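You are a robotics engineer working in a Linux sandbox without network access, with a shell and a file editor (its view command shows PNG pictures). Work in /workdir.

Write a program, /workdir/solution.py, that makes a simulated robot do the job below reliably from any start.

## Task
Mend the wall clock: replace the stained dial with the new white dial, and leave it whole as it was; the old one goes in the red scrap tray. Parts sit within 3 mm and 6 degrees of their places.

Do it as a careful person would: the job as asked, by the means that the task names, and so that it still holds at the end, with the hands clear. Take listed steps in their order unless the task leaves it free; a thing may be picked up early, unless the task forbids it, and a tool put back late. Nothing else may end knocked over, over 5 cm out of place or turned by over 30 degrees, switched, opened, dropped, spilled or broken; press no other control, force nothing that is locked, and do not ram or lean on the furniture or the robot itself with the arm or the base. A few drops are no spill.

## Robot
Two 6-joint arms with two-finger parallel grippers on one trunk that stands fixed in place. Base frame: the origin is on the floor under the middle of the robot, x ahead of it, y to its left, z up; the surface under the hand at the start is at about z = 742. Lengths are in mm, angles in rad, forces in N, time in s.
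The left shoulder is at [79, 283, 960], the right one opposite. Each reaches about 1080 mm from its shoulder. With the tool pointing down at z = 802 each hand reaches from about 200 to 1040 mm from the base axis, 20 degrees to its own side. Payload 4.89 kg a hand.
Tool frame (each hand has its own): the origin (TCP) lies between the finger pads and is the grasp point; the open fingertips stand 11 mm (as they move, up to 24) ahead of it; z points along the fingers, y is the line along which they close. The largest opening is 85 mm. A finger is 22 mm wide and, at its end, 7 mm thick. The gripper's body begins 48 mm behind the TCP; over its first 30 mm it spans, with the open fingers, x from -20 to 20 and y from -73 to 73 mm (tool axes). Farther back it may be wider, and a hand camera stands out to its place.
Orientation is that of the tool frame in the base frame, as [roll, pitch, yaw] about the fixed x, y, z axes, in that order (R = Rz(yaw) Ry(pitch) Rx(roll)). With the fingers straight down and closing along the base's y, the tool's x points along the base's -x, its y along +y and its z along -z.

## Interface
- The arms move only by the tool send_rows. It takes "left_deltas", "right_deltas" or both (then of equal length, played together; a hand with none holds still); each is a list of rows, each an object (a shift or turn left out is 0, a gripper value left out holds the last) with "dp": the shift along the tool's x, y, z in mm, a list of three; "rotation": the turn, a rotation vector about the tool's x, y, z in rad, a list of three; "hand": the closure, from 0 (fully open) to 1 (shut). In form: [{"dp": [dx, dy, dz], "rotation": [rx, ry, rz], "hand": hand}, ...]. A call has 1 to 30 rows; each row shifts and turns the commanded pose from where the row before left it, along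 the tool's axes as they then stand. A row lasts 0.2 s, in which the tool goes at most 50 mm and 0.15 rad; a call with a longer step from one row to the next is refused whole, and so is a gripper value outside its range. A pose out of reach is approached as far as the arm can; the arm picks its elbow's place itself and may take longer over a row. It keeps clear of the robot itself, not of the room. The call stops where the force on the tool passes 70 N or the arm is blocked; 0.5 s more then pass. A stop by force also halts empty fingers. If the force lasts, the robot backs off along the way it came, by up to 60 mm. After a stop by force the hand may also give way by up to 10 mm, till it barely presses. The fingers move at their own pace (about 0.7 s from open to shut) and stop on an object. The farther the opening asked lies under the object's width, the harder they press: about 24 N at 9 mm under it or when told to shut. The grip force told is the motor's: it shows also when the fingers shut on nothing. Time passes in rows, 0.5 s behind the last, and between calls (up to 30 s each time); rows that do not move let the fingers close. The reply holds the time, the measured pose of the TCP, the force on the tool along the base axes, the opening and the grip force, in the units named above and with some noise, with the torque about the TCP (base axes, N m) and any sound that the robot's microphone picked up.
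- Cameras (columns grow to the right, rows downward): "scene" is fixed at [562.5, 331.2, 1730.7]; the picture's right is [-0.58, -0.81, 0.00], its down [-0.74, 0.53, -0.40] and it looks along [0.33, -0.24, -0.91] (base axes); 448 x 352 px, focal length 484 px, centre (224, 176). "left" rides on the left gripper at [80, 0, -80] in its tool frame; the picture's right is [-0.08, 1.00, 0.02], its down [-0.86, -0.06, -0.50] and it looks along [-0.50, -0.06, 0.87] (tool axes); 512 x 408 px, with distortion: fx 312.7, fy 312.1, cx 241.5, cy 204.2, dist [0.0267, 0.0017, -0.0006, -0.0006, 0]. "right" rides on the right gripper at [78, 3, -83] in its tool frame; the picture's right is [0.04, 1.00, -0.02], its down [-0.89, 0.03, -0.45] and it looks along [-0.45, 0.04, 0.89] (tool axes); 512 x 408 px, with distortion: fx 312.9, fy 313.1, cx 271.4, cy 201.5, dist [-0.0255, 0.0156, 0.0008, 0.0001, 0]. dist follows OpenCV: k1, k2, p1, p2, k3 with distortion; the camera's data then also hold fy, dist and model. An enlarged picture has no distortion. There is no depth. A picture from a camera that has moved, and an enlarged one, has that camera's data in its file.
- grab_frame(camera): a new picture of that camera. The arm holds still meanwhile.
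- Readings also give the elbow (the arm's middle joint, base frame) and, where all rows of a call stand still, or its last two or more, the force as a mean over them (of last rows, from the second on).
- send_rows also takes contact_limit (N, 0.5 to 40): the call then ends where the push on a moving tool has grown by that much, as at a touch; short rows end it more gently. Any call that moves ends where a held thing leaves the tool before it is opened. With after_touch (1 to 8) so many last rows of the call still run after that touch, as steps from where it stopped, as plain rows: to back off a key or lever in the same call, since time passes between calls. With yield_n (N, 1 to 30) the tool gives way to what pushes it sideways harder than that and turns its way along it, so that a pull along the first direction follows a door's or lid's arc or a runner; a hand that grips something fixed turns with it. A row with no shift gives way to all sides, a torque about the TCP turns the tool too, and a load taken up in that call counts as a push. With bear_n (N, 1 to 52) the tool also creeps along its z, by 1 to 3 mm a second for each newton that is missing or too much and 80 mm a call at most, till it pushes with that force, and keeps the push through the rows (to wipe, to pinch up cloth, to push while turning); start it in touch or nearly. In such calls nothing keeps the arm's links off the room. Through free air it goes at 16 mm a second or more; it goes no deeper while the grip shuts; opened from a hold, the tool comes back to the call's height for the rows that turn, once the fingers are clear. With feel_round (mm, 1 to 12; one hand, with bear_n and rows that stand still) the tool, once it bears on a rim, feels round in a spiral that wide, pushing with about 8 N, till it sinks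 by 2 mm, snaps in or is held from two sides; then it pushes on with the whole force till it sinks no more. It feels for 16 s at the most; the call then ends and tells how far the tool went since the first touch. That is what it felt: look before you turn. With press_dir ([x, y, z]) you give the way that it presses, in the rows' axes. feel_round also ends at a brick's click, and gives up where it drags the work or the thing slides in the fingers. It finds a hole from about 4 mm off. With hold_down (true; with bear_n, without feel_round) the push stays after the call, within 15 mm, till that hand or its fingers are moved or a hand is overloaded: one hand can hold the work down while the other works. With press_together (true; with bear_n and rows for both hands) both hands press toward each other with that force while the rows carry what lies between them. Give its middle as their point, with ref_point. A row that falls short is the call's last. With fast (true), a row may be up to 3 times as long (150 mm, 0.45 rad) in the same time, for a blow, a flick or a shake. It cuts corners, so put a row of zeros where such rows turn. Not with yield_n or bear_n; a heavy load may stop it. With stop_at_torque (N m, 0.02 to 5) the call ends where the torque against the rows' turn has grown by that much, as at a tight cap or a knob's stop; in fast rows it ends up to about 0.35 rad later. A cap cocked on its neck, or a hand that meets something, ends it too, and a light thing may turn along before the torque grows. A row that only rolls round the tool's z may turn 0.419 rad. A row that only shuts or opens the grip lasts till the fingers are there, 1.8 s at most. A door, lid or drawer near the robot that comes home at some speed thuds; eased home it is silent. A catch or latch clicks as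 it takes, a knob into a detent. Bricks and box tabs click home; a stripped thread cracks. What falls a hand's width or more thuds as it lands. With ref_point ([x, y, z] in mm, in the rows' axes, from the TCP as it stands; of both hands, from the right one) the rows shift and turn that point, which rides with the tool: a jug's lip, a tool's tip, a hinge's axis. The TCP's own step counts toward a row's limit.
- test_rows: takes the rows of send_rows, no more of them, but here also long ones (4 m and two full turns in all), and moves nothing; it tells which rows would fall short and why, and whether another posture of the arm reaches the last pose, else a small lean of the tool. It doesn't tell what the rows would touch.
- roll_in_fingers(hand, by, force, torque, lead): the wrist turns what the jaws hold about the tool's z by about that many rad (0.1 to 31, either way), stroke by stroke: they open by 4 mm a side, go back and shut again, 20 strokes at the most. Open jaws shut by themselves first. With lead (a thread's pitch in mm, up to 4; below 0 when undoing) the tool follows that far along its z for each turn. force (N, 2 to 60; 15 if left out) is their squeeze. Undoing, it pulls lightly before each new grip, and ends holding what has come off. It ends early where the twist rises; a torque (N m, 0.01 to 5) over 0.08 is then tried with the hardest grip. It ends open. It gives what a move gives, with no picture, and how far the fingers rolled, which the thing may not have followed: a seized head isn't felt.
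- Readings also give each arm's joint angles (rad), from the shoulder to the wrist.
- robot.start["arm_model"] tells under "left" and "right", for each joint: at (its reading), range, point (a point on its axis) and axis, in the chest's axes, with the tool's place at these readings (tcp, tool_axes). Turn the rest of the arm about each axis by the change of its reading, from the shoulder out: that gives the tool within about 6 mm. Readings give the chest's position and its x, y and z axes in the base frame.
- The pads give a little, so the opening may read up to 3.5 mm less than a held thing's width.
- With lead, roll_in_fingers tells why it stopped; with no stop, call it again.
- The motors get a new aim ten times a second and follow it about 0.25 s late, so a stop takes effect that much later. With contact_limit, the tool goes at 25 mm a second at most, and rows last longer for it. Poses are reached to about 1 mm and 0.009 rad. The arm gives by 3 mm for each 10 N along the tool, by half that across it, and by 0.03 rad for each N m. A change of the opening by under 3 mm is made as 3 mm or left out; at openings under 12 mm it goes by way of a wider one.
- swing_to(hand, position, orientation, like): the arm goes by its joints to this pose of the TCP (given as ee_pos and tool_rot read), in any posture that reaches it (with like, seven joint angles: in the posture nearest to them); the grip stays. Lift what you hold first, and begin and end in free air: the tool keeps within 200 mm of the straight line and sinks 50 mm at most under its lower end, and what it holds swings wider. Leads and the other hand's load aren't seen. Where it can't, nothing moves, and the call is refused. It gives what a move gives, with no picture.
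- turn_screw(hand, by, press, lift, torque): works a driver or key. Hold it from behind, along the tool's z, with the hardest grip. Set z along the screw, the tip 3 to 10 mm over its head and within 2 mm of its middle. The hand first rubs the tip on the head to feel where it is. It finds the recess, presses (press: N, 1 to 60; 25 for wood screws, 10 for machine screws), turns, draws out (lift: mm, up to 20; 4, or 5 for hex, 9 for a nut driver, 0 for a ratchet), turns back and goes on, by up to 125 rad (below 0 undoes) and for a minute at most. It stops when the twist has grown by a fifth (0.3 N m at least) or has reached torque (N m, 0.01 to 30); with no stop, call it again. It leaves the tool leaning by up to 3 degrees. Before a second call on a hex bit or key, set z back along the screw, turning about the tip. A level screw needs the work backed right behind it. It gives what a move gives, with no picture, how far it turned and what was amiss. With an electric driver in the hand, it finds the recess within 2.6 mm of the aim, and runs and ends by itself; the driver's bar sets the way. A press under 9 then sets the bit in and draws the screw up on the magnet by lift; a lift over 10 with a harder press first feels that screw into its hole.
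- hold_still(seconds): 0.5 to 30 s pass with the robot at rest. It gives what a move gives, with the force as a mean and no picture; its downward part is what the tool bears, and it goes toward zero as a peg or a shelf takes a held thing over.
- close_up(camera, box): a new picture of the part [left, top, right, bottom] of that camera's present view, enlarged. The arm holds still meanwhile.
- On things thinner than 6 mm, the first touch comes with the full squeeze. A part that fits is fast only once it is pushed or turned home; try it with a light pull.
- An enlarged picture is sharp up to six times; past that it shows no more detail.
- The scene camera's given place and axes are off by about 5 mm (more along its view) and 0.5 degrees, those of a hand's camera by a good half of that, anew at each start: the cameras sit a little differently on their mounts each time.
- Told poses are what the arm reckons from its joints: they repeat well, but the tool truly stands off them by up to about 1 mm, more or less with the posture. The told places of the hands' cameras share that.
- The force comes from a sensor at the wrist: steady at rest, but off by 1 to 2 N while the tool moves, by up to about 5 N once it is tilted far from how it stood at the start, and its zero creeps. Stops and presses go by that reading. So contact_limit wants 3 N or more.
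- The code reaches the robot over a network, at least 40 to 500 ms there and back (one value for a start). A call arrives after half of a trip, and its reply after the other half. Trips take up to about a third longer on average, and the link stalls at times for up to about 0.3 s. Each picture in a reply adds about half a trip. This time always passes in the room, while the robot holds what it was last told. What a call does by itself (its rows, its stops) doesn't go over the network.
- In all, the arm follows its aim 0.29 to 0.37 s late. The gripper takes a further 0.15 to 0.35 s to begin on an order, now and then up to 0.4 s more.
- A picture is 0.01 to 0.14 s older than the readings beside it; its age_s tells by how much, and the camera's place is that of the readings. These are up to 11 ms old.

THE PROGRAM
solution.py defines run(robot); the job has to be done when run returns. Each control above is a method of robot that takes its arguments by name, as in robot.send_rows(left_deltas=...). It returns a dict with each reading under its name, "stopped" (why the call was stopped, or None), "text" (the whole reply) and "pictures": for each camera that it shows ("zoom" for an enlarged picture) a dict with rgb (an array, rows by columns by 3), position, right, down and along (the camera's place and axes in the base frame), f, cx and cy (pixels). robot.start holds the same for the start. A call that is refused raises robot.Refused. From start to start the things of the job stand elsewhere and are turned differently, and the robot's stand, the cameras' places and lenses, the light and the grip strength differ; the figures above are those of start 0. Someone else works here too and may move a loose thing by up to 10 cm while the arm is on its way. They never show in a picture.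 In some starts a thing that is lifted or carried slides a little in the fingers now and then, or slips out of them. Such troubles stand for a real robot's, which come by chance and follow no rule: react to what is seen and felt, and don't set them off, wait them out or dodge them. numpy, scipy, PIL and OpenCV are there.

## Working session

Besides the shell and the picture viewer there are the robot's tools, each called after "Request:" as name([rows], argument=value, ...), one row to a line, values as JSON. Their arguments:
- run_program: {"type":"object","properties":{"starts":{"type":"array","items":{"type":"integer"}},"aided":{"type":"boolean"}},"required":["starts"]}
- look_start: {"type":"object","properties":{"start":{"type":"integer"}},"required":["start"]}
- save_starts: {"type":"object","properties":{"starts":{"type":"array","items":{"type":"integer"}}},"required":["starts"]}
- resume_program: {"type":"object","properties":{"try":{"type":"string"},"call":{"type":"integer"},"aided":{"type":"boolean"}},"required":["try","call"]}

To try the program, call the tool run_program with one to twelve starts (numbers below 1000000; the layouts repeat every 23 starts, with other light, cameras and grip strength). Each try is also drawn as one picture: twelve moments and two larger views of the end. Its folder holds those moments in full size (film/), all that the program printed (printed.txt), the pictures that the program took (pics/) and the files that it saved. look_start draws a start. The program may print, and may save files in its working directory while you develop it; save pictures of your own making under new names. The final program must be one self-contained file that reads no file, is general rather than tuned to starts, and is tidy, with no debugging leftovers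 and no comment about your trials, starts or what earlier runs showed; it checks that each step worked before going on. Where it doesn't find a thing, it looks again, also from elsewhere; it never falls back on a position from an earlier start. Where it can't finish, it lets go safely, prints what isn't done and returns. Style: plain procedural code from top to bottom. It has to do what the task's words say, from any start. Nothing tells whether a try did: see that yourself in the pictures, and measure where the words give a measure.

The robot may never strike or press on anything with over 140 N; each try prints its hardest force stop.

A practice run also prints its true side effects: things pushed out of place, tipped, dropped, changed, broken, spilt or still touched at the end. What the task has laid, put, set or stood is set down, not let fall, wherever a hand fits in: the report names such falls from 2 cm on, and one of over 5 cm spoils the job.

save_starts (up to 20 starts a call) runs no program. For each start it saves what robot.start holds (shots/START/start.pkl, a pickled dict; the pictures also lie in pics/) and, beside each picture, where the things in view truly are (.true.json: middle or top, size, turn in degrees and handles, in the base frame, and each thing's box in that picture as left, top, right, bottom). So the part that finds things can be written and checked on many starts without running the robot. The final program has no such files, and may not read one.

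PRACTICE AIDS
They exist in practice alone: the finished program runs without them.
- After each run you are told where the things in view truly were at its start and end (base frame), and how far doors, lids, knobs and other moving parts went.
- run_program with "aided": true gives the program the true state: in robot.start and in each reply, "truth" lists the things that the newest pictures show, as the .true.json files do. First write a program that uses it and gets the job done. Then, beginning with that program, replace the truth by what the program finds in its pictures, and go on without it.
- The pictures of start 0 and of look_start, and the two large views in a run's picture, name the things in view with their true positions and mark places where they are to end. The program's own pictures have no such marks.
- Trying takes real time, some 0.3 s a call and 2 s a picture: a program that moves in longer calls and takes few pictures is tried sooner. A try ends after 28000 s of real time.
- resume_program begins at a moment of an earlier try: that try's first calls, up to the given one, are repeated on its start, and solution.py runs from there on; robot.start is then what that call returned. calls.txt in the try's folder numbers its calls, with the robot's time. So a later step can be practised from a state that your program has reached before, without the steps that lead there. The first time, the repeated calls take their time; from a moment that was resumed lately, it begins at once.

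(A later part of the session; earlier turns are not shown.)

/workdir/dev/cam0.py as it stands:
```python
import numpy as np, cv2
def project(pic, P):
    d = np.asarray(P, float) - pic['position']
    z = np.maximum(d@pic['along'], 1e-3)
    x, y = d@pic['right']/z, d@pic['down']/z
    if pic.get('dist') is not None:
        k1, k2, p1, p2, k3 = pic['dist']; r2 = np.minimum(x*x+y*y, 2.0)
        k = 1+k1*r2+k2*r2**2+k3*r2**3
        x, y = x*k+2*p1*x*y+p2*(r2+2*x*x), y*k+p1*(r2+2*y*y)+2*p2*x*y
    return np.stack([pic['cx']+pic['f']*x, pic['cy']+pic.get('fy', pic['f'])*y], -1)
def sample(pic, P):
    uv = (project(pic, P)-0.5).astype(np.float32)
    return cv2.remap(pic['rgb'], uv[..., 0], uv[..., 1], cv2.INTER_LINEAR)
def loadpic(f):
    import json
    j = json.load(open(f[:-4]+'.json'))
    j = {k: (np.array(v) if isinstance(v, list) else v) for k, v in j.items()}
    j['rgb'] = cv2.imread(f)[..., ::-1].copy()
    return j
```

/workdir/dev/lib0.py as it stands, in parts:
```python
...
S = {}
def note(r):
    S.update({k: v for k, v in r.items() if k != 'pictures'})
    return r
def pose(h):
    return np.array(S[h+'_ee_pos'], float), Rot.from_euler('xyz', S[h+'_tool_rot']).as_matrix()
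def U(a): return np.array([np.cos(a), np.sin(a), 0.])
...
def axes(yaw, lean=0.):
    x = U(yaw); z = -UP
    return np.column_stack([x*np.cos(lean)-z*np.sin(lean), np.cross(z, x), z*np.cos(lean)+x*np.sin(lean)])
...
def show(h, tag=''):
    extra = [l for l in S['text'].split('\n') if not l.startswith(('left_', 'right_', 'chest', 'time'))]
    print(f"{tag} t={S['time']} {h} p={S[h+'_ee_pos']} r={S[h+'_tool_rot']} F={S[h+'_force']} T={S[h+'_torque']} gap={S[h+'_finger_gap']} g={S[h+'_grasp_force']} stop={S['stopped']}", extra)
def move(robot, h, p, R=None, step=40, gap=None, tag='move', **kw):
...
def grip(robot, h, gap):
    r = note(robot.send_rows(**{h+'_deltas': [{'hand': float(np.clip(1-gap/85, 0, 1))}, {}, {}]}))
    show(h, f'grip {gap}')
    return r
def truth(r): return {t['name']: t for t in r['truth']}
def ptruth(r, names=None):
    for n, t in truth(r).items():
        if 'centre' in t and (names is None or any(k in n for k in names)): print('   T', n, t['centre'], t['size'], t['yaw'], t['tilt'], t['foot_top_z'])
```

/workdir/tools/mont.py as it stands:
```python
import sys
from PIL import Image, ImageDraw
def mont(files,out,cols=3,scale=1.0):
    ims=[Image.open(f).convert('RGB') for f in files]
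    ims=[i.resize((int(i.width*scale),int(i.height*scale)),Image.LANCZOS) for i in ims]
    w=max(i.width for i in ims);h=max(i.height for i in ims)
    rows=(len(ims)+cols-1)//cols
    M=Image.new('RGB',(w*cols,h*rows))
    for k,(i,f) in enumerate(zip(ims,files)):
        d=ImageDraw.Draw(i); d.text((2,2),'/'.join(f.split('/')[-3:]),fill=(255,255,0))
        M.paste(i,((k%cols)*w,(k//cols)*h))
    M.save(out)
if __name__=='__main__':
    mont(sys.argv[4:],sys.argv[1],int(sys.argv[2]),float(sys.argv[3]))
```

View /workdir/tmp/a.png

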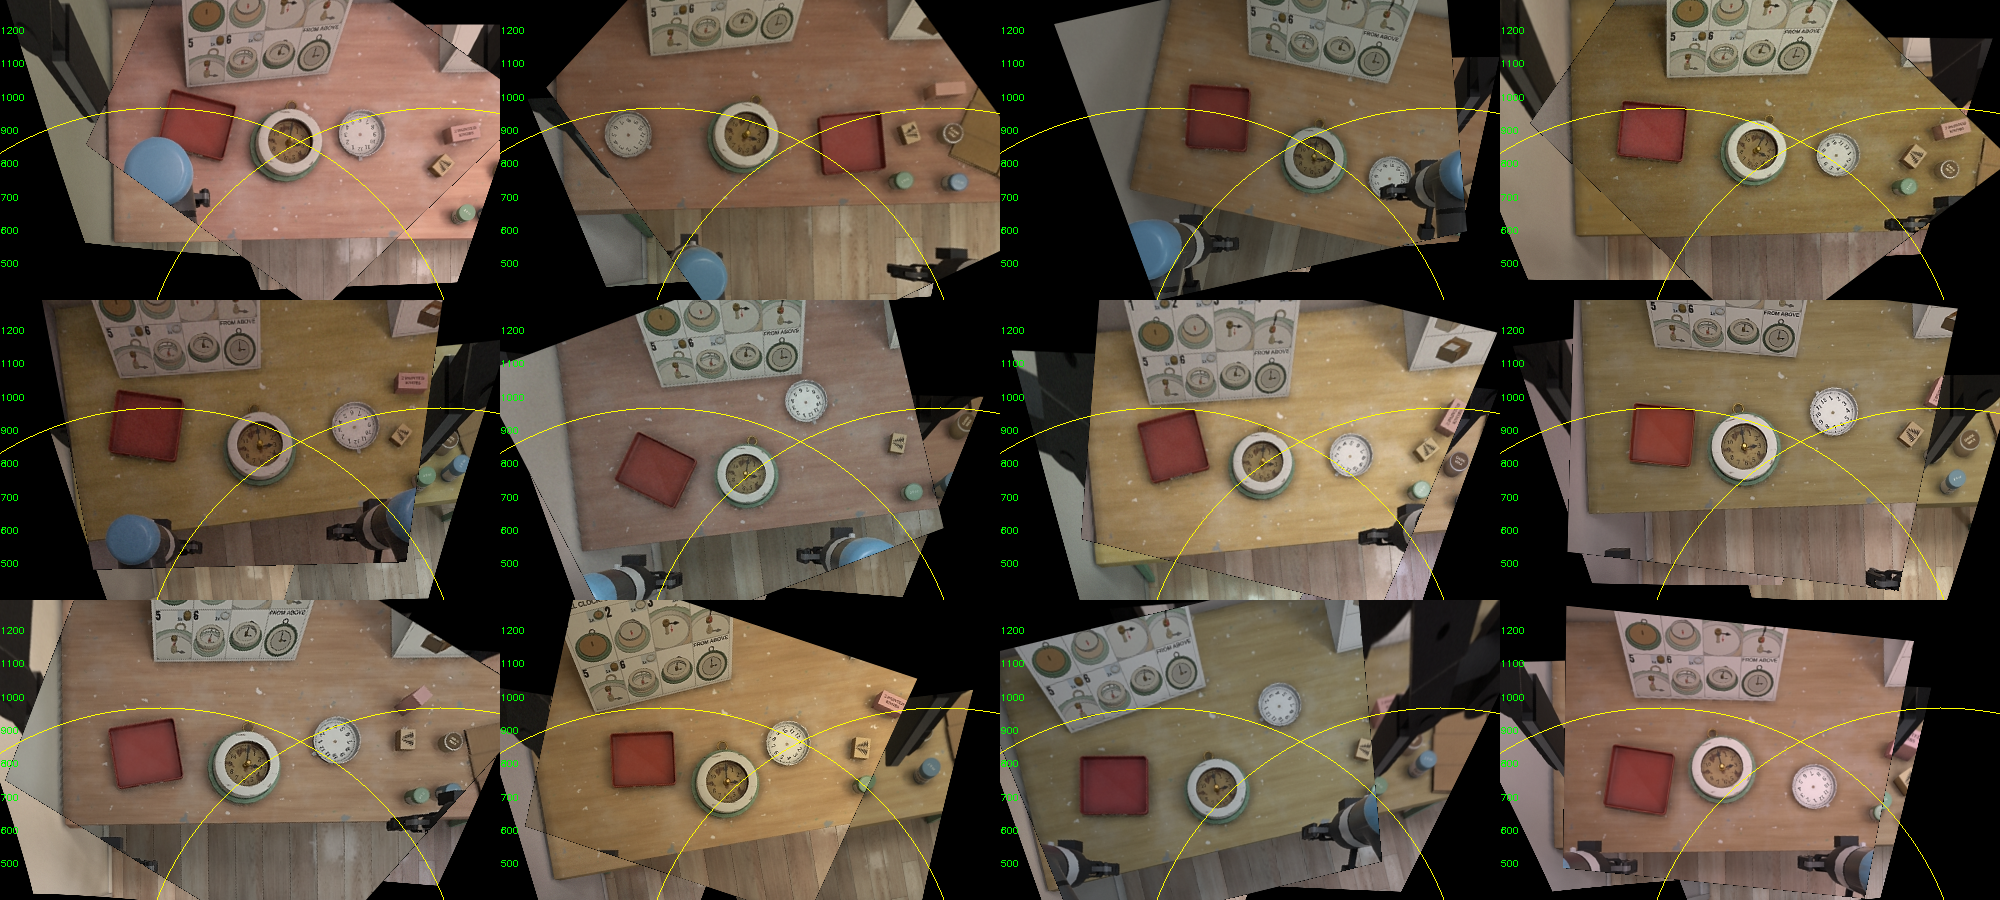

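```bash
cd /workdir; python3 - <<'E'
s=open('dev/lib0.py').read()
s=s.replace("S = {}\n","S = {}\nLOG=open('log.txt','w')\ndef print(*a):\n    LOG.write(' '.join(map(str,a))+'\\n'); LOG.flush()\n")
s=s.replace("('left_', 'right_', 'chest', 'time')","('left', 'right', 'chest', 'time')")
open('dev/lib0.py','w').write(s)
E
cat > dev/e2.py <<'E'
def zoom(robot,h,P,half):
    pic=robot.grab_frame(camera=h)['pictures'][h]
    u,v=project(pic,P); w=half*pic['f']/((P-pic['position'])@pic['along'])
    r=robot.close_up(camera=h,box=[float(max(0,u-w*1.25)),float(max(0,v-w)),float(min(511,u+w*1.25)),float(min(407,v+w))])
    return r
def run(robot):
    note(robot.start); T = truth(robot.start)
    c = np.array(T['cream bezel']['centre']); D = T['cream bezel']['size'][0]; top = T['cream bezel']['foot_top_z'][1]
    z0=T['clock case']['foot_top_z'][0]; noon=np.radians(T['clock case']['yaw']+90)
    c[2] = 0
    h='left'
    move(robot, 'right', [720,-90,800], axes(np.radians(45), np.radians(70)) @ Rot.from_rotvec([0,0,np.pi/2]).as_matrix())
    g = c+[0, D*0.425, top+8]
    move(robot, h, g+[0,0,50], axes(np.pi), gap=45)
    move(robot, h, g, axes(np.pi), step=5, contact_limit=5)
    grip(robot, h, 0)
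    move(robot, h, g+[0,0,6], step=0.5)
    move(robot, h, g+[0,0,70], step=8)
    zoom(robot,'right',c+[0,0,830],100)
    q=g+np.array([700,330,0])-c
    move(robot, h, q+[0,0,70], step=25)
    move(robot, h, q+[0,0,-20], step=20)
    move(robot, h, q+[0,0,-35], step=1, contact_limit=3)
    grip(robot,h,45)
    move(robot, h, q+[0,0,70], step=25)
    ptruth(robot.grab_frame(camera=h),['bezel'])
    for name,yaw,park in (('brass hand cap',noon+np.pi,[690,180,0]),('minute hand',noon+np.pi,[670,110,0]),('hour hand',noon+np.pi/2,[670,30,0])):
        b=T[name]['foot_top_z'][0]
        g=c+[0,0,b+25.5]
        move(robot,h,g+[0,0,50],axes(yaw),gap=34)
        zoom(robot,h,c+[0,0,b+5],30)
        zoom(robot,'right',c+[0,0,795],40)
        move(robot,h,g,axes(yaw),step=5,contact_limit=4)
        grip(robot,h,0)
        zoom(robot,'right',c+[0,0,795],40)
        for i in range(6):
            r=note(robot.send_rows(left_deltas=[{'dp':[0,0,-0.7]},{},{}])); show(h,'pull')
        move(robot,h,g+[0,0,50],step=6)
        ptruth(zoom(robot,h,pose(h)[0]-[0,0,20],25),['hand','case'])
        q=np.array(park)+[0,0,z0+25.5]
        move(robot,h,[q[0],q[1],g[2]+50],step=25)
        move(robot,h,q+[0,0,6],step=20)
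        move(robot,h,q+[0,0,-5],step=1,contact_limit=3)
        grip(robot,h,34)
        move(robot,h,q+[0,0,30],step=10)
        ptruth(zoom(robot,h,q-[0,0,20],30),[name])
        move(robot,h,q+[0,0,110])
    move(robot,h,c+[0,0,880],axes(np.pi),gap=20)
    zoom(robot,h,c+[0,0,790],30)
    zoom(robot,h,c+U(noon)*70+[0,0,780],30)
    zoom(robot,'right',c+[0,0,795],40)
    g=c+[0,66,792+14]
    move(robot,h,g+[0,0,40])
    move(robot,h,g,step=5,contact_limit=4)
    grip(robot,h,0)
    robot.grab_frame(camera=h)
    move(robot,h,g+[0,0,60],step=4)
    ptruth(robot.grab_frame(camera=h),['dial','case'])
    q=np.array([900,304+66,746+17+14])
    move(robot,h,[q[0],q[1],g[2]+60],step=25)
    move(robot,h,q+[0,0,6],step=20)
    move(robot,h,q+[0,0,-5],step=1,contact_limit=3)
    grip(robot,h,14)
    move(robot,h,q+[0,0,100],step=10)
    ptruth(robot.grab_frame(camera=h),['dial','tray'])
    move(robot,h,c+[0,0,880],axes(np.pi),gap=85)
    zoom(robot,h,c+[0,0,790],30)
    zoom(robot,h,c+U(noon)*70+[0,0,780],30)
    zoom(robot,'right',c+[0,0,795],40)
    zoom(robot,'right',c+[0,0,775],120)
E
cat dev/lib0.py dev/cam0.py dev/e2.py > solution.py
```

```text
(no output)
```

Request:
run_program(starts=[0], aided=true)

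```text
start 0: the program ran to its end; ended at 159 s after 122 calls; force stops 0; side effects: none; picture: runs/004_start0/film.png
truly, at the start (base frame, mm): clock case middle [869.0, 41.0, 775.0], turned -99.0 degrees; white dial middle [885.0, -181.0, 750.0], turned 91.0 degrees; hour hand middle [852.0, 30.0, 784.0], turned 171.0 degrees; minute hand middle [878.0, 40.0, 794.0], turned -99.0 degrees; brass hand cap middle [854.0, 44.0, 808.0], turned -99.0 degrees; cream bezel middle [854.0, 44.0, 786.0], turned -99.0 degrees; stained dial middle [859.0, 43.0, 784.0], turned -99.0 degrees; scrap top [914.0, 304.0, 746.0], turned -104.0 degrees; red scrap tray middle [914.0, 304.0, 755.0], turned -104.0 degrees; green paint sample middle [648.0, -467.0, 761.0], turned -127.0 degrees
truly, at the end (base frame, mm): clock case middle [867.0, 46.0, 775.0], turned -98.0 degrees; white dial middle [885.0, -181.0, 750.0], turned 91.0 degrees; hour hand middle [668.0, 16.0, 747.0], turned 170.0 degrees; minute hand middle [693.0, 108.0, 747.0], turned -93.0 degrees; brass hand cap middle [689.0, 180.0, 750.0], turned -99.0 degrees; cream bezel middle [699.0, 329.0, 759.0], turned -100.0 degrees; stained dial middle [903.0, 304.0, 754.0], turned -101.0 degrees; scrap top [909.0, 304.0, 746.0], turned -104.0 degrees; red scrap tray middle [909.0, 304.0, 755.0], turned -104.0 degrees; leaflet middle [1146.0, 133.0, 874.0], turned -84.0 degrees; fern stamp middle [794.0, -415.0, 754.0], turned -44.0 degrees; pink knob pack middle [887.0, -472.0, 759.0], turned -80.0 degrees
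```

```bash
cd /workdir; ls runs/004_start0; cat runs/004_start0/log.txt | sed 's/ r=\[[^]]*\]//; s/stop=None//; s/ left / /'| grep -v -E '^move.*F=\[-?0\.[0-9], -?0\.[0-9], -?0\.[0-9]\].*\[\]$' | cut -c1-220; ls runs/004_start0/pics/*.png | xargs -n1 basename | tr '\n' ' '
```

```text
calls.txt
film
film.png
log.txt
pics
printed.txt
solution.py
move ->[720 -90 800] t=4.3 right p=[719.1, -90.0, 800.1] F=[0.8, 2.5, -0.7] T=[-0.03, -0.08, -0.11] gap=85.2 g=0.0  []
grip 0 t=11.6 p=[853.9, 120.7, 811.0] F=[0.7, -2.6, 0.3] T=[-0.09, 0.07, 0.01] gap=26.4 g=23.6  []
move ->[854.   121.35 817.  ] t=14.9 p=[854.0, 122.3, 817.1] F=[0.3, 0.0, -2.1] T=[0.1, 0.05, -0.01] gap=26.4 g=23.6  ['heard: pop']
move ->[854.   121.35 881.  ] t=17.2 p=[853.3, 121.7, 881.0] F=[0.7, -0.3, -1.7] T=[0.14, 0.11, 0.0] gap=26.4 g=23.7  []
move ->[700.   407.35 881.  ] t=20.8 p=[700.6, 405.3, 879.0] F=[0.2, 0.2, -2.0] T=[0.07, 0.01, 0.0] gap=26.4 g=23.9  ['the left forearm leant on something, up to 26 N']
move ->[700.   407.35 791.  ] t=21.9 p=[700.4, 405.0, 865.1] F=[1.0, 0.3, -1.1] T=[0.07, 0.11, -0.01] gap=26.4 g=23.9 stop=stopped in row 3 (left hand): the arm was blocked; the commanded pose is now the measured one ['t
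move ->[700.   407.35 776.  ] t=37.3 p=[700.3, 403.1, 799.9] F=[0.6, 0.4, -1.6] T=[0.04, 0.08, 0.01] gap=26.4 g=23.8 stop=stopped in row 7 (left hand): the force on the tool changed by as much as was asked; the commanded
grip 45 t=39.0 p=[699.5, 403.2, 799.6] F=[0.4, 0.2, -0.2] T=[-0.01, 0.05, 0.01] gap=44.9 g=0.1  ['the left forearm leant on something, up to 24 N', 'hardest press of base, trunk or arm so far: 31 N', 'stops so far: 1']
move ->[700.   407.35 881.  ] t=40.1 p=[700.1, 403.7, 811.7] F=[0.1, 0.0, -0.1] T=[-0.02, -0.02, 0.01] gap=44.9 g=0.0 stop=stopped in row 3 (left hand): the arm was blocked (forearm on something outside); the commanded p
   T cream bezel [699.0, 329.0, 759.0] [182.0, 182.0, 33.0] -100.0 0 [742.0, 775.0]
move ->[854.   44.  875.5] t=43.0 p=[853.1, 44.3, 873.3] F=[0.7, 0.1, -0.3] T=[-0.02, 0.1, 0.0] gap=33.7 g=0.1  ['the left forearm leant on something, up to 9 N', 'hardest press of base, trunk or arm so far: 31 N', 'stop
move ->[854.   44.  825.5] t=46.1 p=[854.7, 44.4, 825.8] F=[-0.2, -0.1, -0.5] T=[-0.01, -0.04, 0.0] gap=33.7 g=0.1  ['hardest press of base, trunk or arm so far: 31 N', 'stops so far: 2']
grip 0 t=48.0 p=[854.8, 44.8, 825.9] F=[0.6, 1.4, -0.3] T=[0.06, 0.0, 0.0] gap=16.8 g=23.5  ['hardest press of base, trunk or arm so far: 31 N', 'stops so far: 2']
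pull t=49.5 p=[854.7, 44.8, 825.9] F=[2.3, 2.2, -0.3] T=[0.08, -0.05, 0.01] gap=16.8 g=24.3  ['hardest press of base, trunk or arm so far: 31 N', 'stops so far: 2']
pull t=50.8 p=[854.7, 44.8, 825.9] F=[2.5, 2.3, -0.5] T=[0.07, -0.02, 0.0] gap=16.8 g=24.0  ['hardest press of base, trunk or arm so far: 31 N', 'stops so far: 2']
pull t=52.1 p=[854.7, 44.7, 825.9] F=[2.6, 1.9, -2.3] T=[0.08, -0.08, 0.01] gap=16.8 g=23.8  ['hardest press of base, trunk or arm so far: 31 N', 'stops so far: 2']
pull t=53.4 p=[854.0, 43.8, 828.7] F=[0.8, 1.3, -1.0] T=[-0.04, 0.08, 0.01] gap=16.8 g=23.8  ['heard: pop', 'hardest press of base, trunk or arm so far: 31 N', 'stops so far: 2']
pull t=54.8 p=[854.0, 43.8, 828.8] F=[0.5, 0.8, -1.5] T=[-0.02, 0.04, 0.01] gap=16.8 g=23.8  ['hardest press of base, trunk or arm so far: 31 N', 'stops so far: 2']
pull t=56.1 p=[854.2, 44.0, 829.8] F=[0.3, 0.0, -1.1] T=[0.0, 0.02, 0.01] gap=16.8 g=23.6  ['hardest press of base, trunk or arm so far: 31 N', 'stops so far: 2']
move ->[854.   44.  875.5] t=58.4 p=[854.0, 44.0, 875.9] F=[0.2, 0.1, -0.8] T=[-0.02, 0.02, -0.02] gap=16.8 g=23.8  ['hardest press of base, trunk or arm so far: 31 N', 'stops so far: 2']
   T clock case [869.0, 42.0, 775.0] [209.0, 240.0, 66.0] -99.0 0 [742.0, 808.0]
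   T hour hand [851.0, 31.0, 784.0] [19.0, 47.0, 10.0] 171.0 0 [778.0, 789.0]
   T minute hand [877.0, 41.0, 794.0] [19.0, 66.0, 10.0] -99.0 0 [789.0, 799.0]
   T brass hand cap [853.0, 44.0, 858.0] [17.0, 17.0, 16.0] -99.0 0 [850.0, 866.0]
move ->[690.  180.  875.5] t=61.1 p=[690.1, 179.5, 875.2] F=[0.1, -0.4, -0.2] T=[0.07, 0.01, 0.0] gap=16.8 g=24.4  ['hardest press of base, trunk or arm so far: 31 N', 'stops so far: 2']
move ->[690.  180.  773.5] t=63.0 p=[689.7, 179.9, 773.8] F=[0.2, -0.2, -0.8] T=[0.04, 0.03, 0.03] gap=16.8 g=23.2  ['hardest press of base, trunk or arm so far: 31 N', 'stops so far: 2']
move ->[690.  180.  762.5] t=65.6 p=[689.5, 179.9, 767.9] F=[0.6, 0.4, -0.1] T=[-0.07, 0.06, 0.02] gap=16.8 g=24.4 stop=stopped in row 10 (left hand): the force on the tool changed by as much as was asked; the commanded 
grip 34 t=67.3 p=[689.5, 179.8, 768.0] F=[0.4, 0.2, -0.3] T=[-0.05, 0.04, 0.0] gap=34.0 g=0.0  ['hardest press of base, trunk or arm so far: 31 N', 'stops so far: 2']
move ->[690.  180.  797.5] t=68.6 p=[690.1, 180.7, 797.4] F=[0.2, 0.3, -1.2] T=[-0.04, 0.02, 0.01] gap=34.0 g=0.1  ['hardest press of base, trunk or arm so far: 31 N', 'stops so far: 2']
   T brass hand cap [689.0, 180.0, 750.0] [17.0, 17.0, 16.0] -99.0 0 [742.0, 757.0]
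move ->[690.  180.  877.5] t=70.1 p=[690.2, 179.7, 876.8] F=[0.3, -0.4, -0.2] T=[0.06, 0.03, 0.01] gap=34.0 g=0.0  ['hardest press of base, trunk or arm so far: 31 N', 'stops so far: 2']
move ->[854.   44.  864.5] t=72.0 p=[854.0, 44.1, 863.9] F=[0.3, 0.7, -1.0] T=[-0.12, 0.03, 0.03] gap=34.0 g=0.0  ['hardest press of base, trunk or arm so far: 31 N', 'stops so far: 2']
move ->[854.   44.  814.5] t=75.1 p=[853.8, 43.9, 815.3] F=[0.0, -0.1, 0.3] T=[0.02, 0.0, 0.02] gap=34.0 g=0.1  ['hardest press of base, trunk or arm so far: 31 N', 'stops so far: 2']
grip 0 t=77.0 p=[853.8, 43.9, 815.5] F=[0.0, -0.1, 0.3] T=[0.03, 0.0, 0.01] gap=18.9 g=24.0  ['hardest press of base, trunk or arm so far: 31 N', 'stops so far: 2']
pull t=78.6 p=[853.9, 44.0, 816.3] F=[0.4, -0.1, -0.2] T=[0.05, 0.07, 0.01] gap=18.9 g=23.8  ['hardest press of base, trunk or arm so far: 31 N', 'stops so far: 2']
pull t=79.9 p=[853.7, 43.9, 817.4] F=[0.5, -0.3, -0.7] T=[0.06, 0.07, 0.01] gap=18.9 g=23.7  ['hardest press of base, trunk or arm so far: 31 N', 'stops so far: 2']
pull t=81.2 p=[853.7, 43.9, 817.3] F=[0.7, -0.7, -0.2] T=[0.11, 0.09, 0.01] gap=18.9 g=23.7  ['hardest press of base, trunk or arm so far: 31 N', 'stops so far: 2']
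pull t=82.5 p=[853.8, 44.0, 818.3] F=[0.3, 0.1, -0.1] T=[-0.01, 0.05, 0.01] gap=18.9 g=23.6  ['hardest press of base, trunk or arm so far: 31 N', 'stops so far: 2']
pull t=83.8 p=[853.8, 43.9, 819.2] F=[0.1, 0.0, -0.4] T=[0.02, 0.01, -0.01] gap=18.9 g=23.8  ['hardest press of base, trunk or arm so far: 31 N', 'stops so far: 2']
pull t=85.1 p=[853.6, 43.9, 820.2] F=[0.6, -0.4, -0.7] T=[0.07, 0.09, 0.0] gap=18.9 g=23.7  ['hardest press of base, trunk or arm so far: 31 N', 'stops so far: 2']
move ->[854.   44.  864.5] t=87.4 p=[854.9, 44.0, 864.4] F=[0.0, -0.3, -0.6] T=[0.04, -0.01, 0.0] gap=18.9 g=23.5  ['hardest press of base, trunk or arm so far: 31 N', 'stops so far: 2']
   T clock case [869.0, 42.0, 775.0] [209.0, 240.0, 66.0] -99.0 0 [742.0, 808.0]
   T hour hand [851.0, 31.0, 784.0] [19.0, 47.0, 10.0] 171.0 0 [778.0, 789.0]
   T minute hand [878.0, 43.0, 843.0] [19.0, 66.0, 10.0] -93.0 1 [837.0, 848.0]
   T brass hand cap [689.0, 180.0, 750.0] [17.0, 17.0, 16.0] -99.0 0 [742.0, 757.0]
move ->[670.  110.  864.5] t=90.1 p=[669.7, 109.7, 864.2] F=[0.1, -0.3, -0.8] T=[0.05, 0.0, 0.0] gap=18.9 g=24.1  ['hardest press of base, trunk or arm so far: 31 N', 'stops so far: 2']
move ->[670.  110.  773.5] t=91.8 p=[670.1, 109.7, 774.0] F=[0.1, 0.1, -0.2] T=[-0.01, 0.03, 0.03] gap=18.9 g=24.3  ['hardest press of base, trunk or arm so far: 31 N', 'stops so far: 2']
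move ->[670.  110.  762.5] t=94.2 p=[670.2, 109.7, 768.3] F=[0.4, -0.3, 0.1] T=[0.03, 0.06, 0.02] gap=18.9 g=24.3 stop=stopped in row 9 (left hand): the force on the tool changed by as much as was asked; the commanded po
grip 34 t=95.9 p=[670.2, 109.7, 768.3] F=[-0.1, -0.3, -0.3] T=[0.04, -0.02, 0.02] gap=33.7 g=0.1  ['hardest press of base, trunk or arm so far: 31 N', 'stops so far: 2']
move ->[670.  110.  797.5] t=97.2 p=[669.5, 110.1, 797.8] F=[0.1, 0.6, -1.1] T=[-0.08, 0.0, -0.02] gap=33.7 g=0.0  ['hardest press of base, trunk or arm so far: 31 N', 'stops so far: 2']
   T minute hand [693.0, 108.0, 747.0] [19.0, 66.0, 10.0] -93.0 0 [742.0, 752.0]
move ->[670.  110.  877.5] t=98.5 p=[670.4, 109.6, 877.0] F=[0.5, -0.1, -0.6] T=[0.0, 0.07, -0.01] gap=33.7 g=0.0  ['hardest press of base, trunk or arm so far: 31 N', 'stops so far: 2']
move ->[854.   44.  853.5] t=101.6 p=[853.6, 45.0, 852.6] F=[0.4, -0.4, -0.4] T=[0.05, 0.05, 0.0] gap=33.7 g=0.2  ['hardest press of base, trunk or arm so far: 31 N', 'stops so far: 2']
move ->[854.   44.  803.5] t=104.7 p=[855.0, 43.9, 804.0] F=[0.3, 0.3, -1.0] T=[-0.05, 0.03, 0.01] gap=33.7 g=0.1  ['hardest press of base, trunk or arm so far: 31 N', 'stops so far: 2']
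grip 0 t=106.4 p=[854.3, 43.8, 804.4] F=[-1.5, 1.0, -0.4] T=[-0.04, 0.21, 0.02] gap=18.9 g=24.1  ['hardest press of base, trunk or arm so far: 31 N', 'stops so far: 2']
pull t=108.0 p=[854.3, 43.8, 804.4] F=[-1.6, 0.8, -0.4] T=[-0.01, 0.19, 0.02] gap=18.9 g=23.3  ['hardest press of base, trunk or arm so far: 31 N', 'stops so far: 2']
pull t=109.3 p=[854.3, 43.7, 804.7] F=[-1.9, 2.1, -1.8] T=[-0.05, 0.16, 0.03] gap=18.9 g=23.8  ['hardest press of base, trunk or arm so far: 31 N', 'stops so far: 2']
pull t=110.6 p=[854.3, 43.9, 806.5] F=[0.0, 0.5, -1.3] T=[-0.02, 0.12, 0.01] gap=18.9 g=23.7  ['hardest press of base, trunk or arm so far: 31 N', 'stops so far: 2']
pull t=111.9 p=[854.3, 43.9, 806.5] F=[0.1, 0.7, -1.3] T=[-0.04, 0.09, 0.01] gap=18.9 g=23.6  ['hardest press of base, trunk or arm so far: 31 N', 'stops so far: 2']
pull t=113.2 p=[854.4, 43.8, 806.9] F=[-1.5, 1.7, -2.0] T=[0.01, 0.14, 0.0] gap=18.9 g=23.6  ['hardest press of base, trunk or arm so far: 31 N', 'stops so far: 2']
pull t=114.5 p=[854.3, 44.1, 807.9] F=[-1.5, -1.2, -1.9] T=[-0.02, 0.17, 0.01] gap=18.9 g=24.2  ['hardest press of base, trunk or arm so far: 31 N', 'stops so far: 2']
move ->[854.   44.  853.5] t=116.8 p=[854.6, 43.9, 853.5] F=[0.1, -0.6, -1.4] T=[0.08, 0.02, -0.01] gap=18.9 g=23.3  ['hardest press of base, trunk or arm so far: 31 N', 'stops so far: 2']
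   T clock case [869.0, 42.0, 775.0] [209.0, 240.0, 66.0] -99.0 0 [742.0, 808.0]
   T hour hand [853.0, 30.0, 833.0] [19.0, 47.0, 10.0] 170.0 1 [828.0, 839.0]
   T minute hand [693.0, 108.0, 747.0] [19.0, 66.0, 10.0] -93.0 0 [742.0, 752.0]
   T brass hand cap [689.0, 180.0, 750.0] [17.0, 17.0, 16.0] -99.0 0 [742.0, 757.0]
move ->[670.   30.  853.5] t=119.3 p=[670.5, 30.0, 853.6] F=[0.3, 0.5, -1.0] T=[-0.05, 0.03, 0.01] gap=18.9 g=23.9  ['hardest press of base, trunk or arm so far: 31 N', 'stops so far: 2']
move ->[670.   30.  773.5] t=121.0 p=[669.5, 29.9, 774.0] F=[0.6, -0.2, -0.8] T=[0.06, 0.09, 0.01] gap=18.9 g=24.0  ['hardest press of base, trunk or arm so far: 31 N', 'stops so far: 2']
move ->[670.   30.  762.5] t=123.4 p=[669.5, 29.9, 767.7] F=[0.1, 0.2, 0.0] T=[-0.01, 0.0, 0.01] gap=18.9 g=23.5 stop=stopped in row 9 (left hand): the force on the tool changed by as much as was asked; the commanded pos
grip 34 t=125.1 p=[669.5, 29.9, 767.7] F=[0.2, 0.3, -0.4] T=[-0.03, 0.01, 0.01] gap=34.0 g=0.1  ['hardest press of base, trunk or arm so far: 31 N', 'stops so far: 2']
move ->[670.   30.  797.5] t=126.5 p=[669.4, 29.7, 797.3] F=[0.4, 0.7, -1.5] T=[-0.09, 0.06, 0.0] gap=34.0 g=0.0  ['hardest press of base, trunk or arm so far: 31 N', 'stops so far: 2']
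   T hour hand [668.0, 16.0, 747.0] [19.0, 47.0, 10.0] 170.0 0 [742.0, 752.0]
move ->[670.   30.  877.5] t=128.0 p=[670.4, 29.8, 877.7] F=[0.8, 0.4, -1.3] T=[-0.05, 0.12, -0.01] gap=34.0 g=0.1  ['hardest press of base, trunk or arm so far: 31 N', 'stops so far: 2']
move ->[854.  44. 880.] t=131.3 p=[854.5, 43.6, 879.6] F=[0.2, 0.3, -0.5] T=[-0.05, 0.01, 0.0] gap=20.1 g=0.0  ['hardest press of base, trunk or arm so far: 31 N', 'stops so far: 2']
move ->[854. 110. 846.] t=133.8 p=[854.2, 110.1, 845.7] F=[0.6, -0.2, -0.4] T=[0.03, 0.08, 0.0] gap=20.1 g=0.1  ['hardest press of base, trunk or arm so far: 31 N', 'stops so far: 2']
move ->[854. 110. 806.] t=137.0 p=[854.3, 109.8, 805.5] F=[0.2, 0.2, -0.8] T=[-0.04, 0.02, 0.01] gap=20.1 g=0.0  ['hardest press of base, trunk or arm so far: 31 N', 'stops so far: 2']
grip 0 t=138.9 p=[854.7, 110.2, 806.3] F=[2.4, -1.9, -0.1] T=[-0.25, 0.06, 0.14] gap=4.1 g=20.6  ['hardest press of base, trunk or arm so far: 31 N', 'stops so far: 2']
move ->[854. 110. 866.] t=142.8 p=[854.0, 110.3, 865.8] F=[0.5, 0.3, -2.7] T=[0.07, 0.06, 0.0] gap=2.4 g=19.1  ['hardest press of base, trunk or arm so far: 31 N', 'stops so far: 2']
   T clock case [867.0, 46.0, 775.0] [209.0, 240.0, 66.0] -98.0 0 [742.0, 808.0]
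   T white dial [885.0, -181.0, 750.0] [136.0, 146.0, 17.0] 91.0 0 [742.0, 759.0]
   T stained dial [856.0, 47.0, 830.0] [136.0, 146.0, 17.0] -101.0 13 [804.0, 856.0]
move ->[900. 370. 866.] t=145.9 p=[899.2, 370.3, 866.2] F=[0.7, -0.4, -2.1] T=[0.15, 0.08, 0.0] gap=2.4 g=19.5  ['hardest press of base, trunk or arm so far: 31 N', 'stops so far: 2']
move ->[900 370 783] t=147.6 p=[900.5, 370.2, 784.7] F=[1.0, 1.2, 0.2] T=[-0.34, 0.06, 0.01] gap=3.2 g=19.9  ['hardest press of base, trunk or arm so far: 31 N', 'stops so far: 2']
move ->[900 370 772] t=150.5 p=[900.1, 369.4, 776.0] F=[0.6, -0.1, -0.1] T=[-0.15, 0.06, 0.02] gap=4.1 g=20.3 stop=stopped in row 12 (left hand): the force on the tool changed by as much as was asked; the commanded pose 
grip 14 t=152.0 p=[900.1, 369.3, 776.0] F=[0.3, 0.4, -0.6] T=[-0.06, 0.04, 0.0] gap=13.9 g=0.1  ['hardest press of base, trunk or arm so far: 31 N', 'stops so far: 2']
move ->[900 370 877] t=154.9 p=[900.3, 370.4, 877.3] F=[0.5, -0.1, -1.2] T=[0.02, 0.08, -0.01] gap=13.9 g=0.0  ['hardest press of base, trunk or arm so far: 31 N', 'stops so far: 2']
   T white dial [885.0, -181.0, 750.0] [136.0, 146.0, 17.0] 91.0 0 [742.0, 759.0]
   T stained dial [903.0, 304.0, 754.0] [136.0, 146.0, 17.0] -101.0 0 [746.0, 763.0]
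   T red scrap tray [909.0, 304.0, 755.0] [198.0, 164.0, 26.0] -104.0 0 [742.0, 768.0]
move ->[854.  44. 880.] t=157.7 p=[853.8, 43.7, 879.2] F=[0.8, 0.2, -0.8] T=[-0.01, 0.11, 0.02] gap=85.2 g=0.2  ['hardest press of base, trunk or arm so far: 31 N', 'stops so far: 2']
000_left.png 000_right.png 000_scene.png 009_right.png 010_zoom.png 021_left.png 024_left.png 025_zoom.png 026_right.png 027_zoom.png 031_right.png 032_zoom.png 041_left.png 043_zoom.png 050_left.png 051_zoom.png 055_left.png 056_zoom.png 057_right.png 058_zoom.png 062_right.png 063_zoom.png 072_left.png 074_zoom.png 081_left.png 082_zoom.png 086_left.png 087_zoom.png 088_right.png 089_zoom.png 092_right.png 093_zoom.png 103_left.png 104_zoom.png 111_left.png 112_zoom.png 116_left.png 117_zoom.png 118_left.png 119_zoom.png 120_right.png 121_zoom.png 126_left.png 128_left.png 136_left.png 138_left.png 139_zoom.png 140_left.png 141_zoom.png 142_right.png 143_zoom.png 144_right.png 145_zoom.png 
```

```bash
cd /workdir/runs/004_start0/pics; python3 ../../../tools/mont.py /workdir/tmp/a.png 4 0.95 010_zoom.png 027_zoom.png 032_zoom.png 043_zoom.png 056_zoom.png 058_zoom.png 072_left.png 074_zoom.png 082_zoom.png 087_zoom.png 104_zoom.png 117_zoom.png 119_zoom.png 126_left.png 128_left.png 136_left.png 138_left.png 141_zoom.png 143_zoom.png 145_zoom.png
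```

```text
(no output)
```

View /workdir/tmp/a.png

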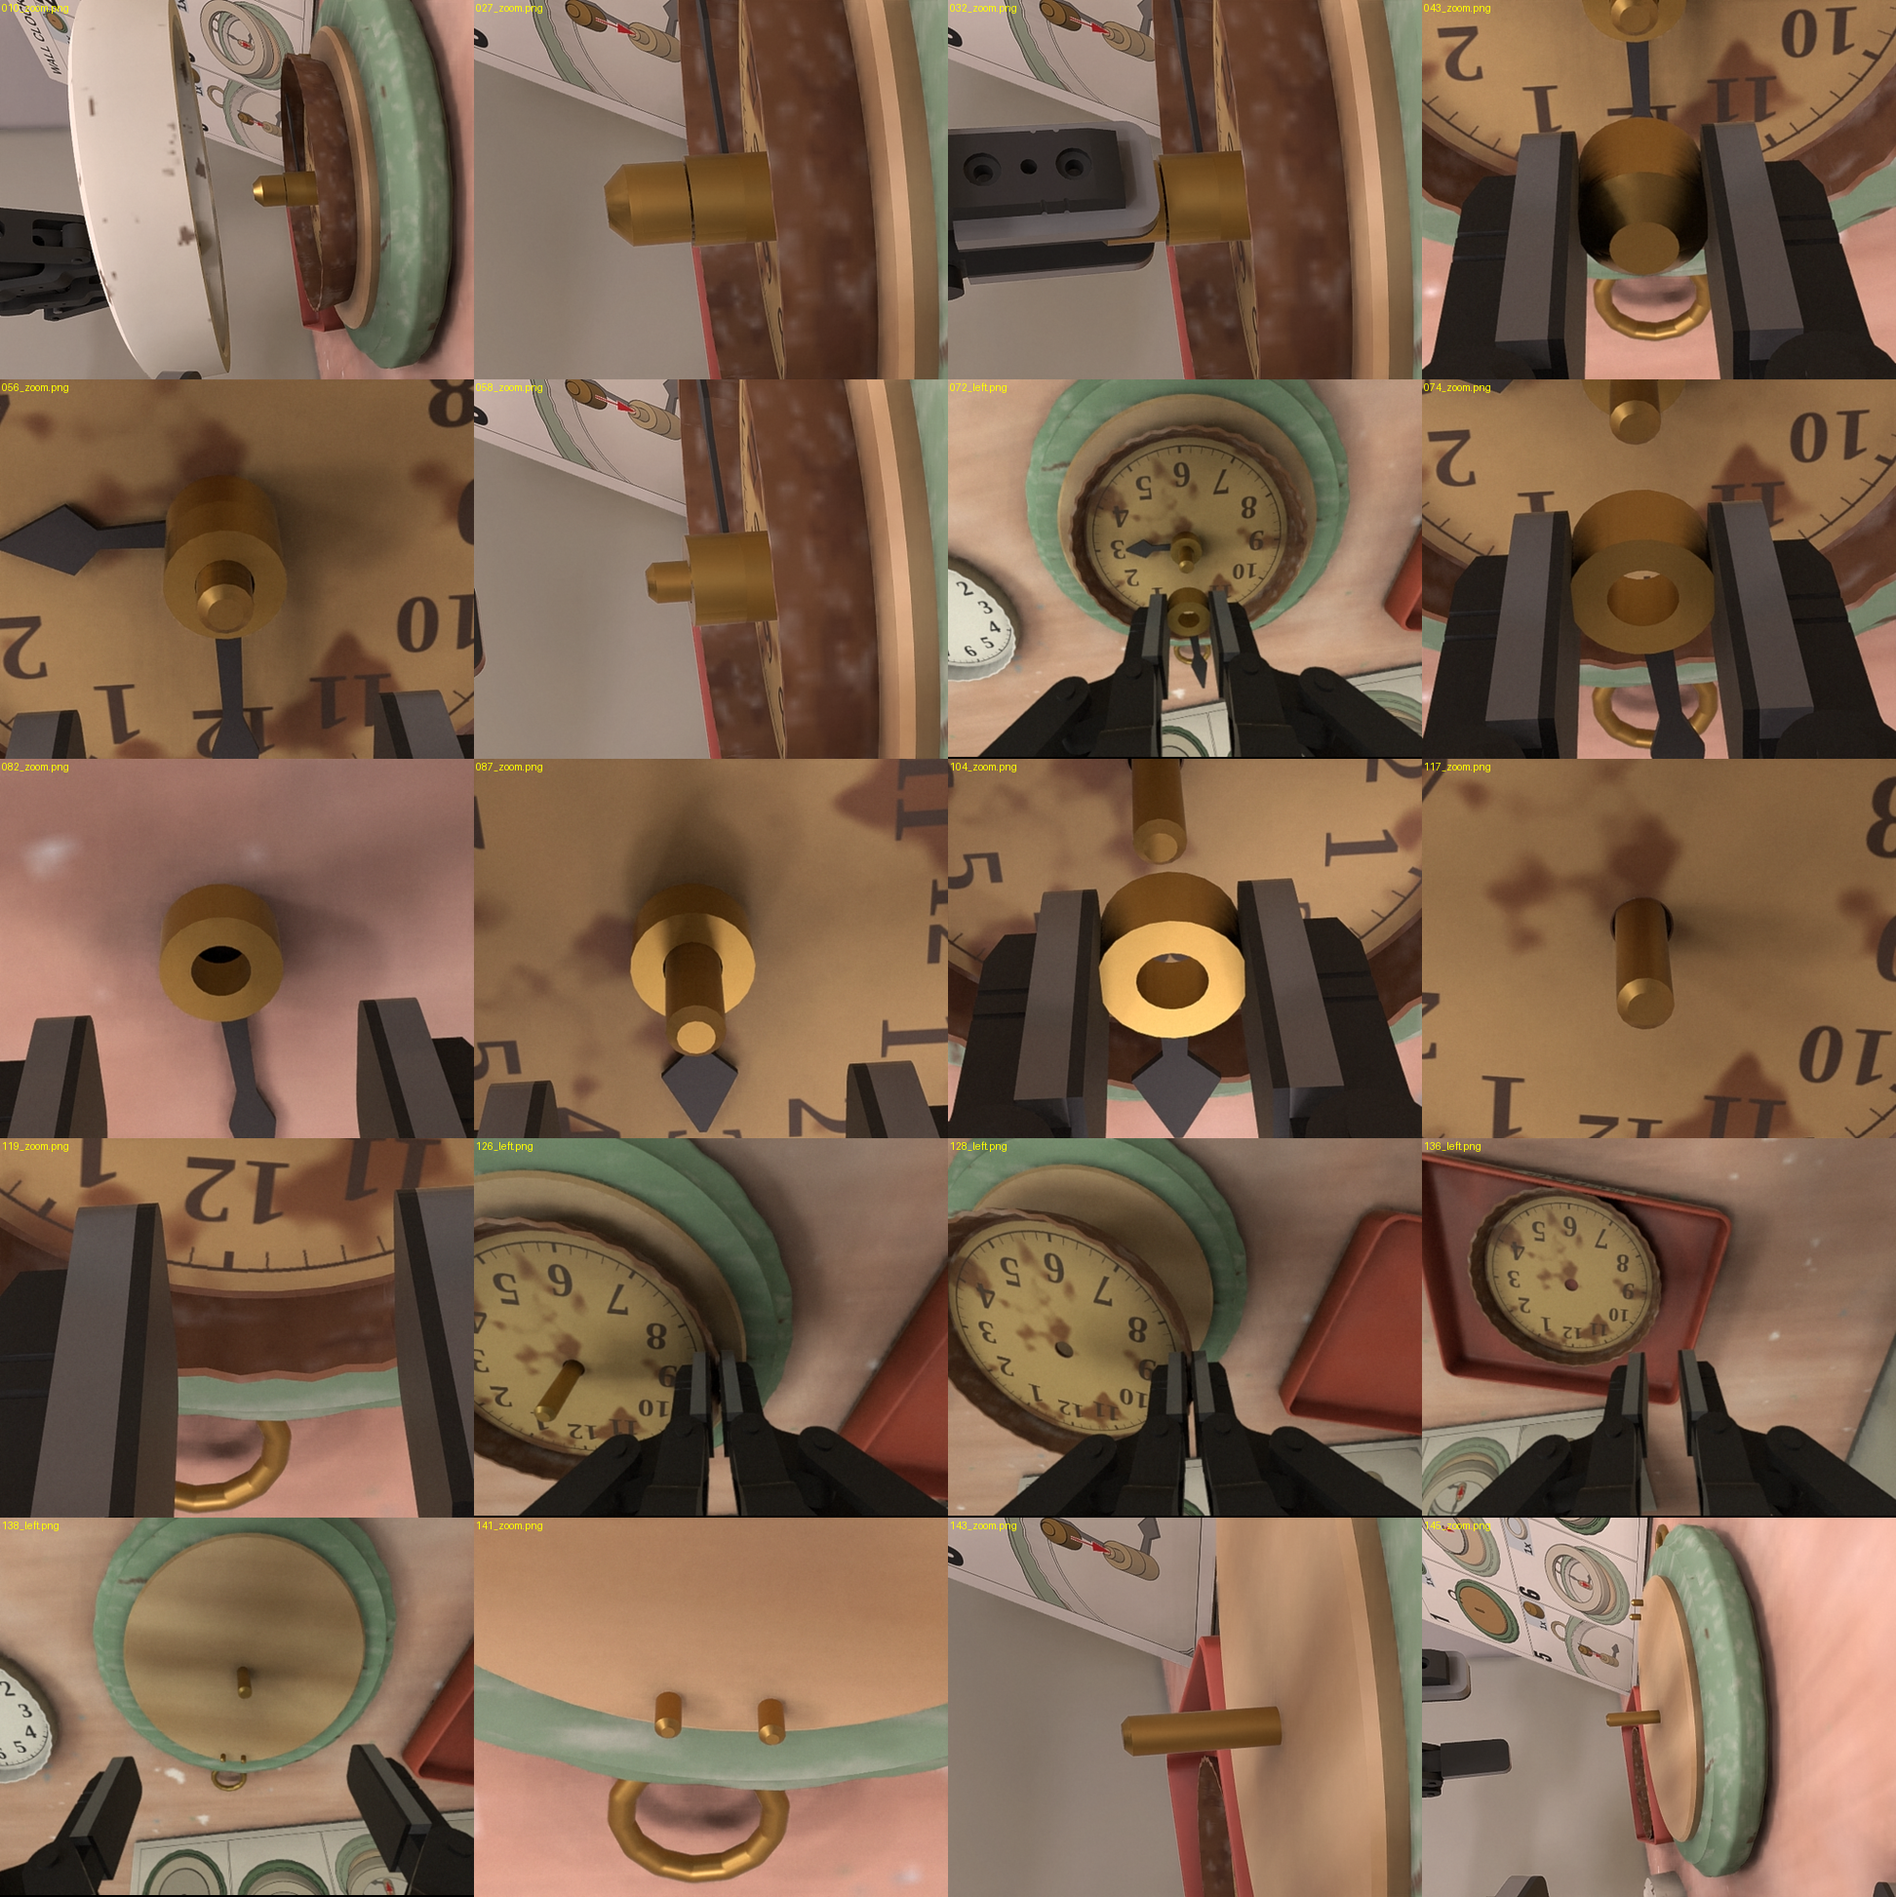

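```bash
cd /workdir
python3 - <<'E'
s=open('dev/lib0.py').read()
s=s.replace("('left', 'right', 'chest', 'time')","('left', 'right', 'chest', 'time','hardest','stops so')")
s=s.replace("r={S[h+'_tool_rot']} ","").replace("stop={S['stopped']}","{(S['stopped'] or '')[28:60]}")
open('dev/lib0.py','w').write(s)
E
cat > dev/e3.py <<'E'
def run(robot):
    note(robot.start); T = truth(robot.start)
    W=T['white dial']
    h='right' if W['centre'][1]<100 else 'left'
    B=np.array([60,-420 if h=='right' else 420,0])
    z0,zt=W['foot_top_z']; Rr=W['size'][0]/2-1.5
    for lean,clear,yo in ((0,0.5,0),(0,3.5,0),(-0.3,0.5,0),(0,0.5,0.08)):
        c=np.array(W['centre'])-U(np.radians(W['yaw']+90))*5; c[2]=0
        yaw=np.arctan2(*(c-B)[1::-1])+np.pi+yo
        R=axes(yaw,lean)
        tip=c+R[:,1]*Rr+[0,0,z0+3.3+11*abs(np.sin(lean))]
        g=tip-R[:,2]*23.7
        move(robot,h,g+[0,0,40],R,gap=14,tag='#')
        move(robot,h,g+[0,0,4],R,step=8,tag='#')
        move(robot,h,g-[0,0,5],R,step=0.7,contact_limit=3)
        move(robot,h,pose(h)[0]+[0,0,clear],R,step=1,tag='#')
        grip(robot,h,0)
        note(robot.hold_still(seconds=2)); show(h,'base')
        robot.close_up(camera=h,box=[200,200,330,304])
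        move(robot,h,pose(h)[0]+[0,0,40],R,step=4,tag='#')
        note(robot.hold_still(seconds=2)); show(h,'held')
        ptruth(robot.close_up(camera=h,box=[200,200,330,304]),['white'])
        ptruth(robot.grab_frame(camera=h),['white'])
        note(robot.hold_still(seconds=10)); show(h,'held10')
        ptruth(robot.grab_frame(camera=h),['white'])
        move(robot,h,pose(h)[0]-[0,0,39],R,step=4,tag='#')
        grip(robot,h,14)
        move(robot,h,pose(h)[0]+[0,0,60],R,step=10,tag='#')
        W=truth(robot.grab_frame(camera=h))['white dial']
E
cat dev/lib0.py dev/cam0.py dev/e3.py > solution.py
```

```text
(no output)
```

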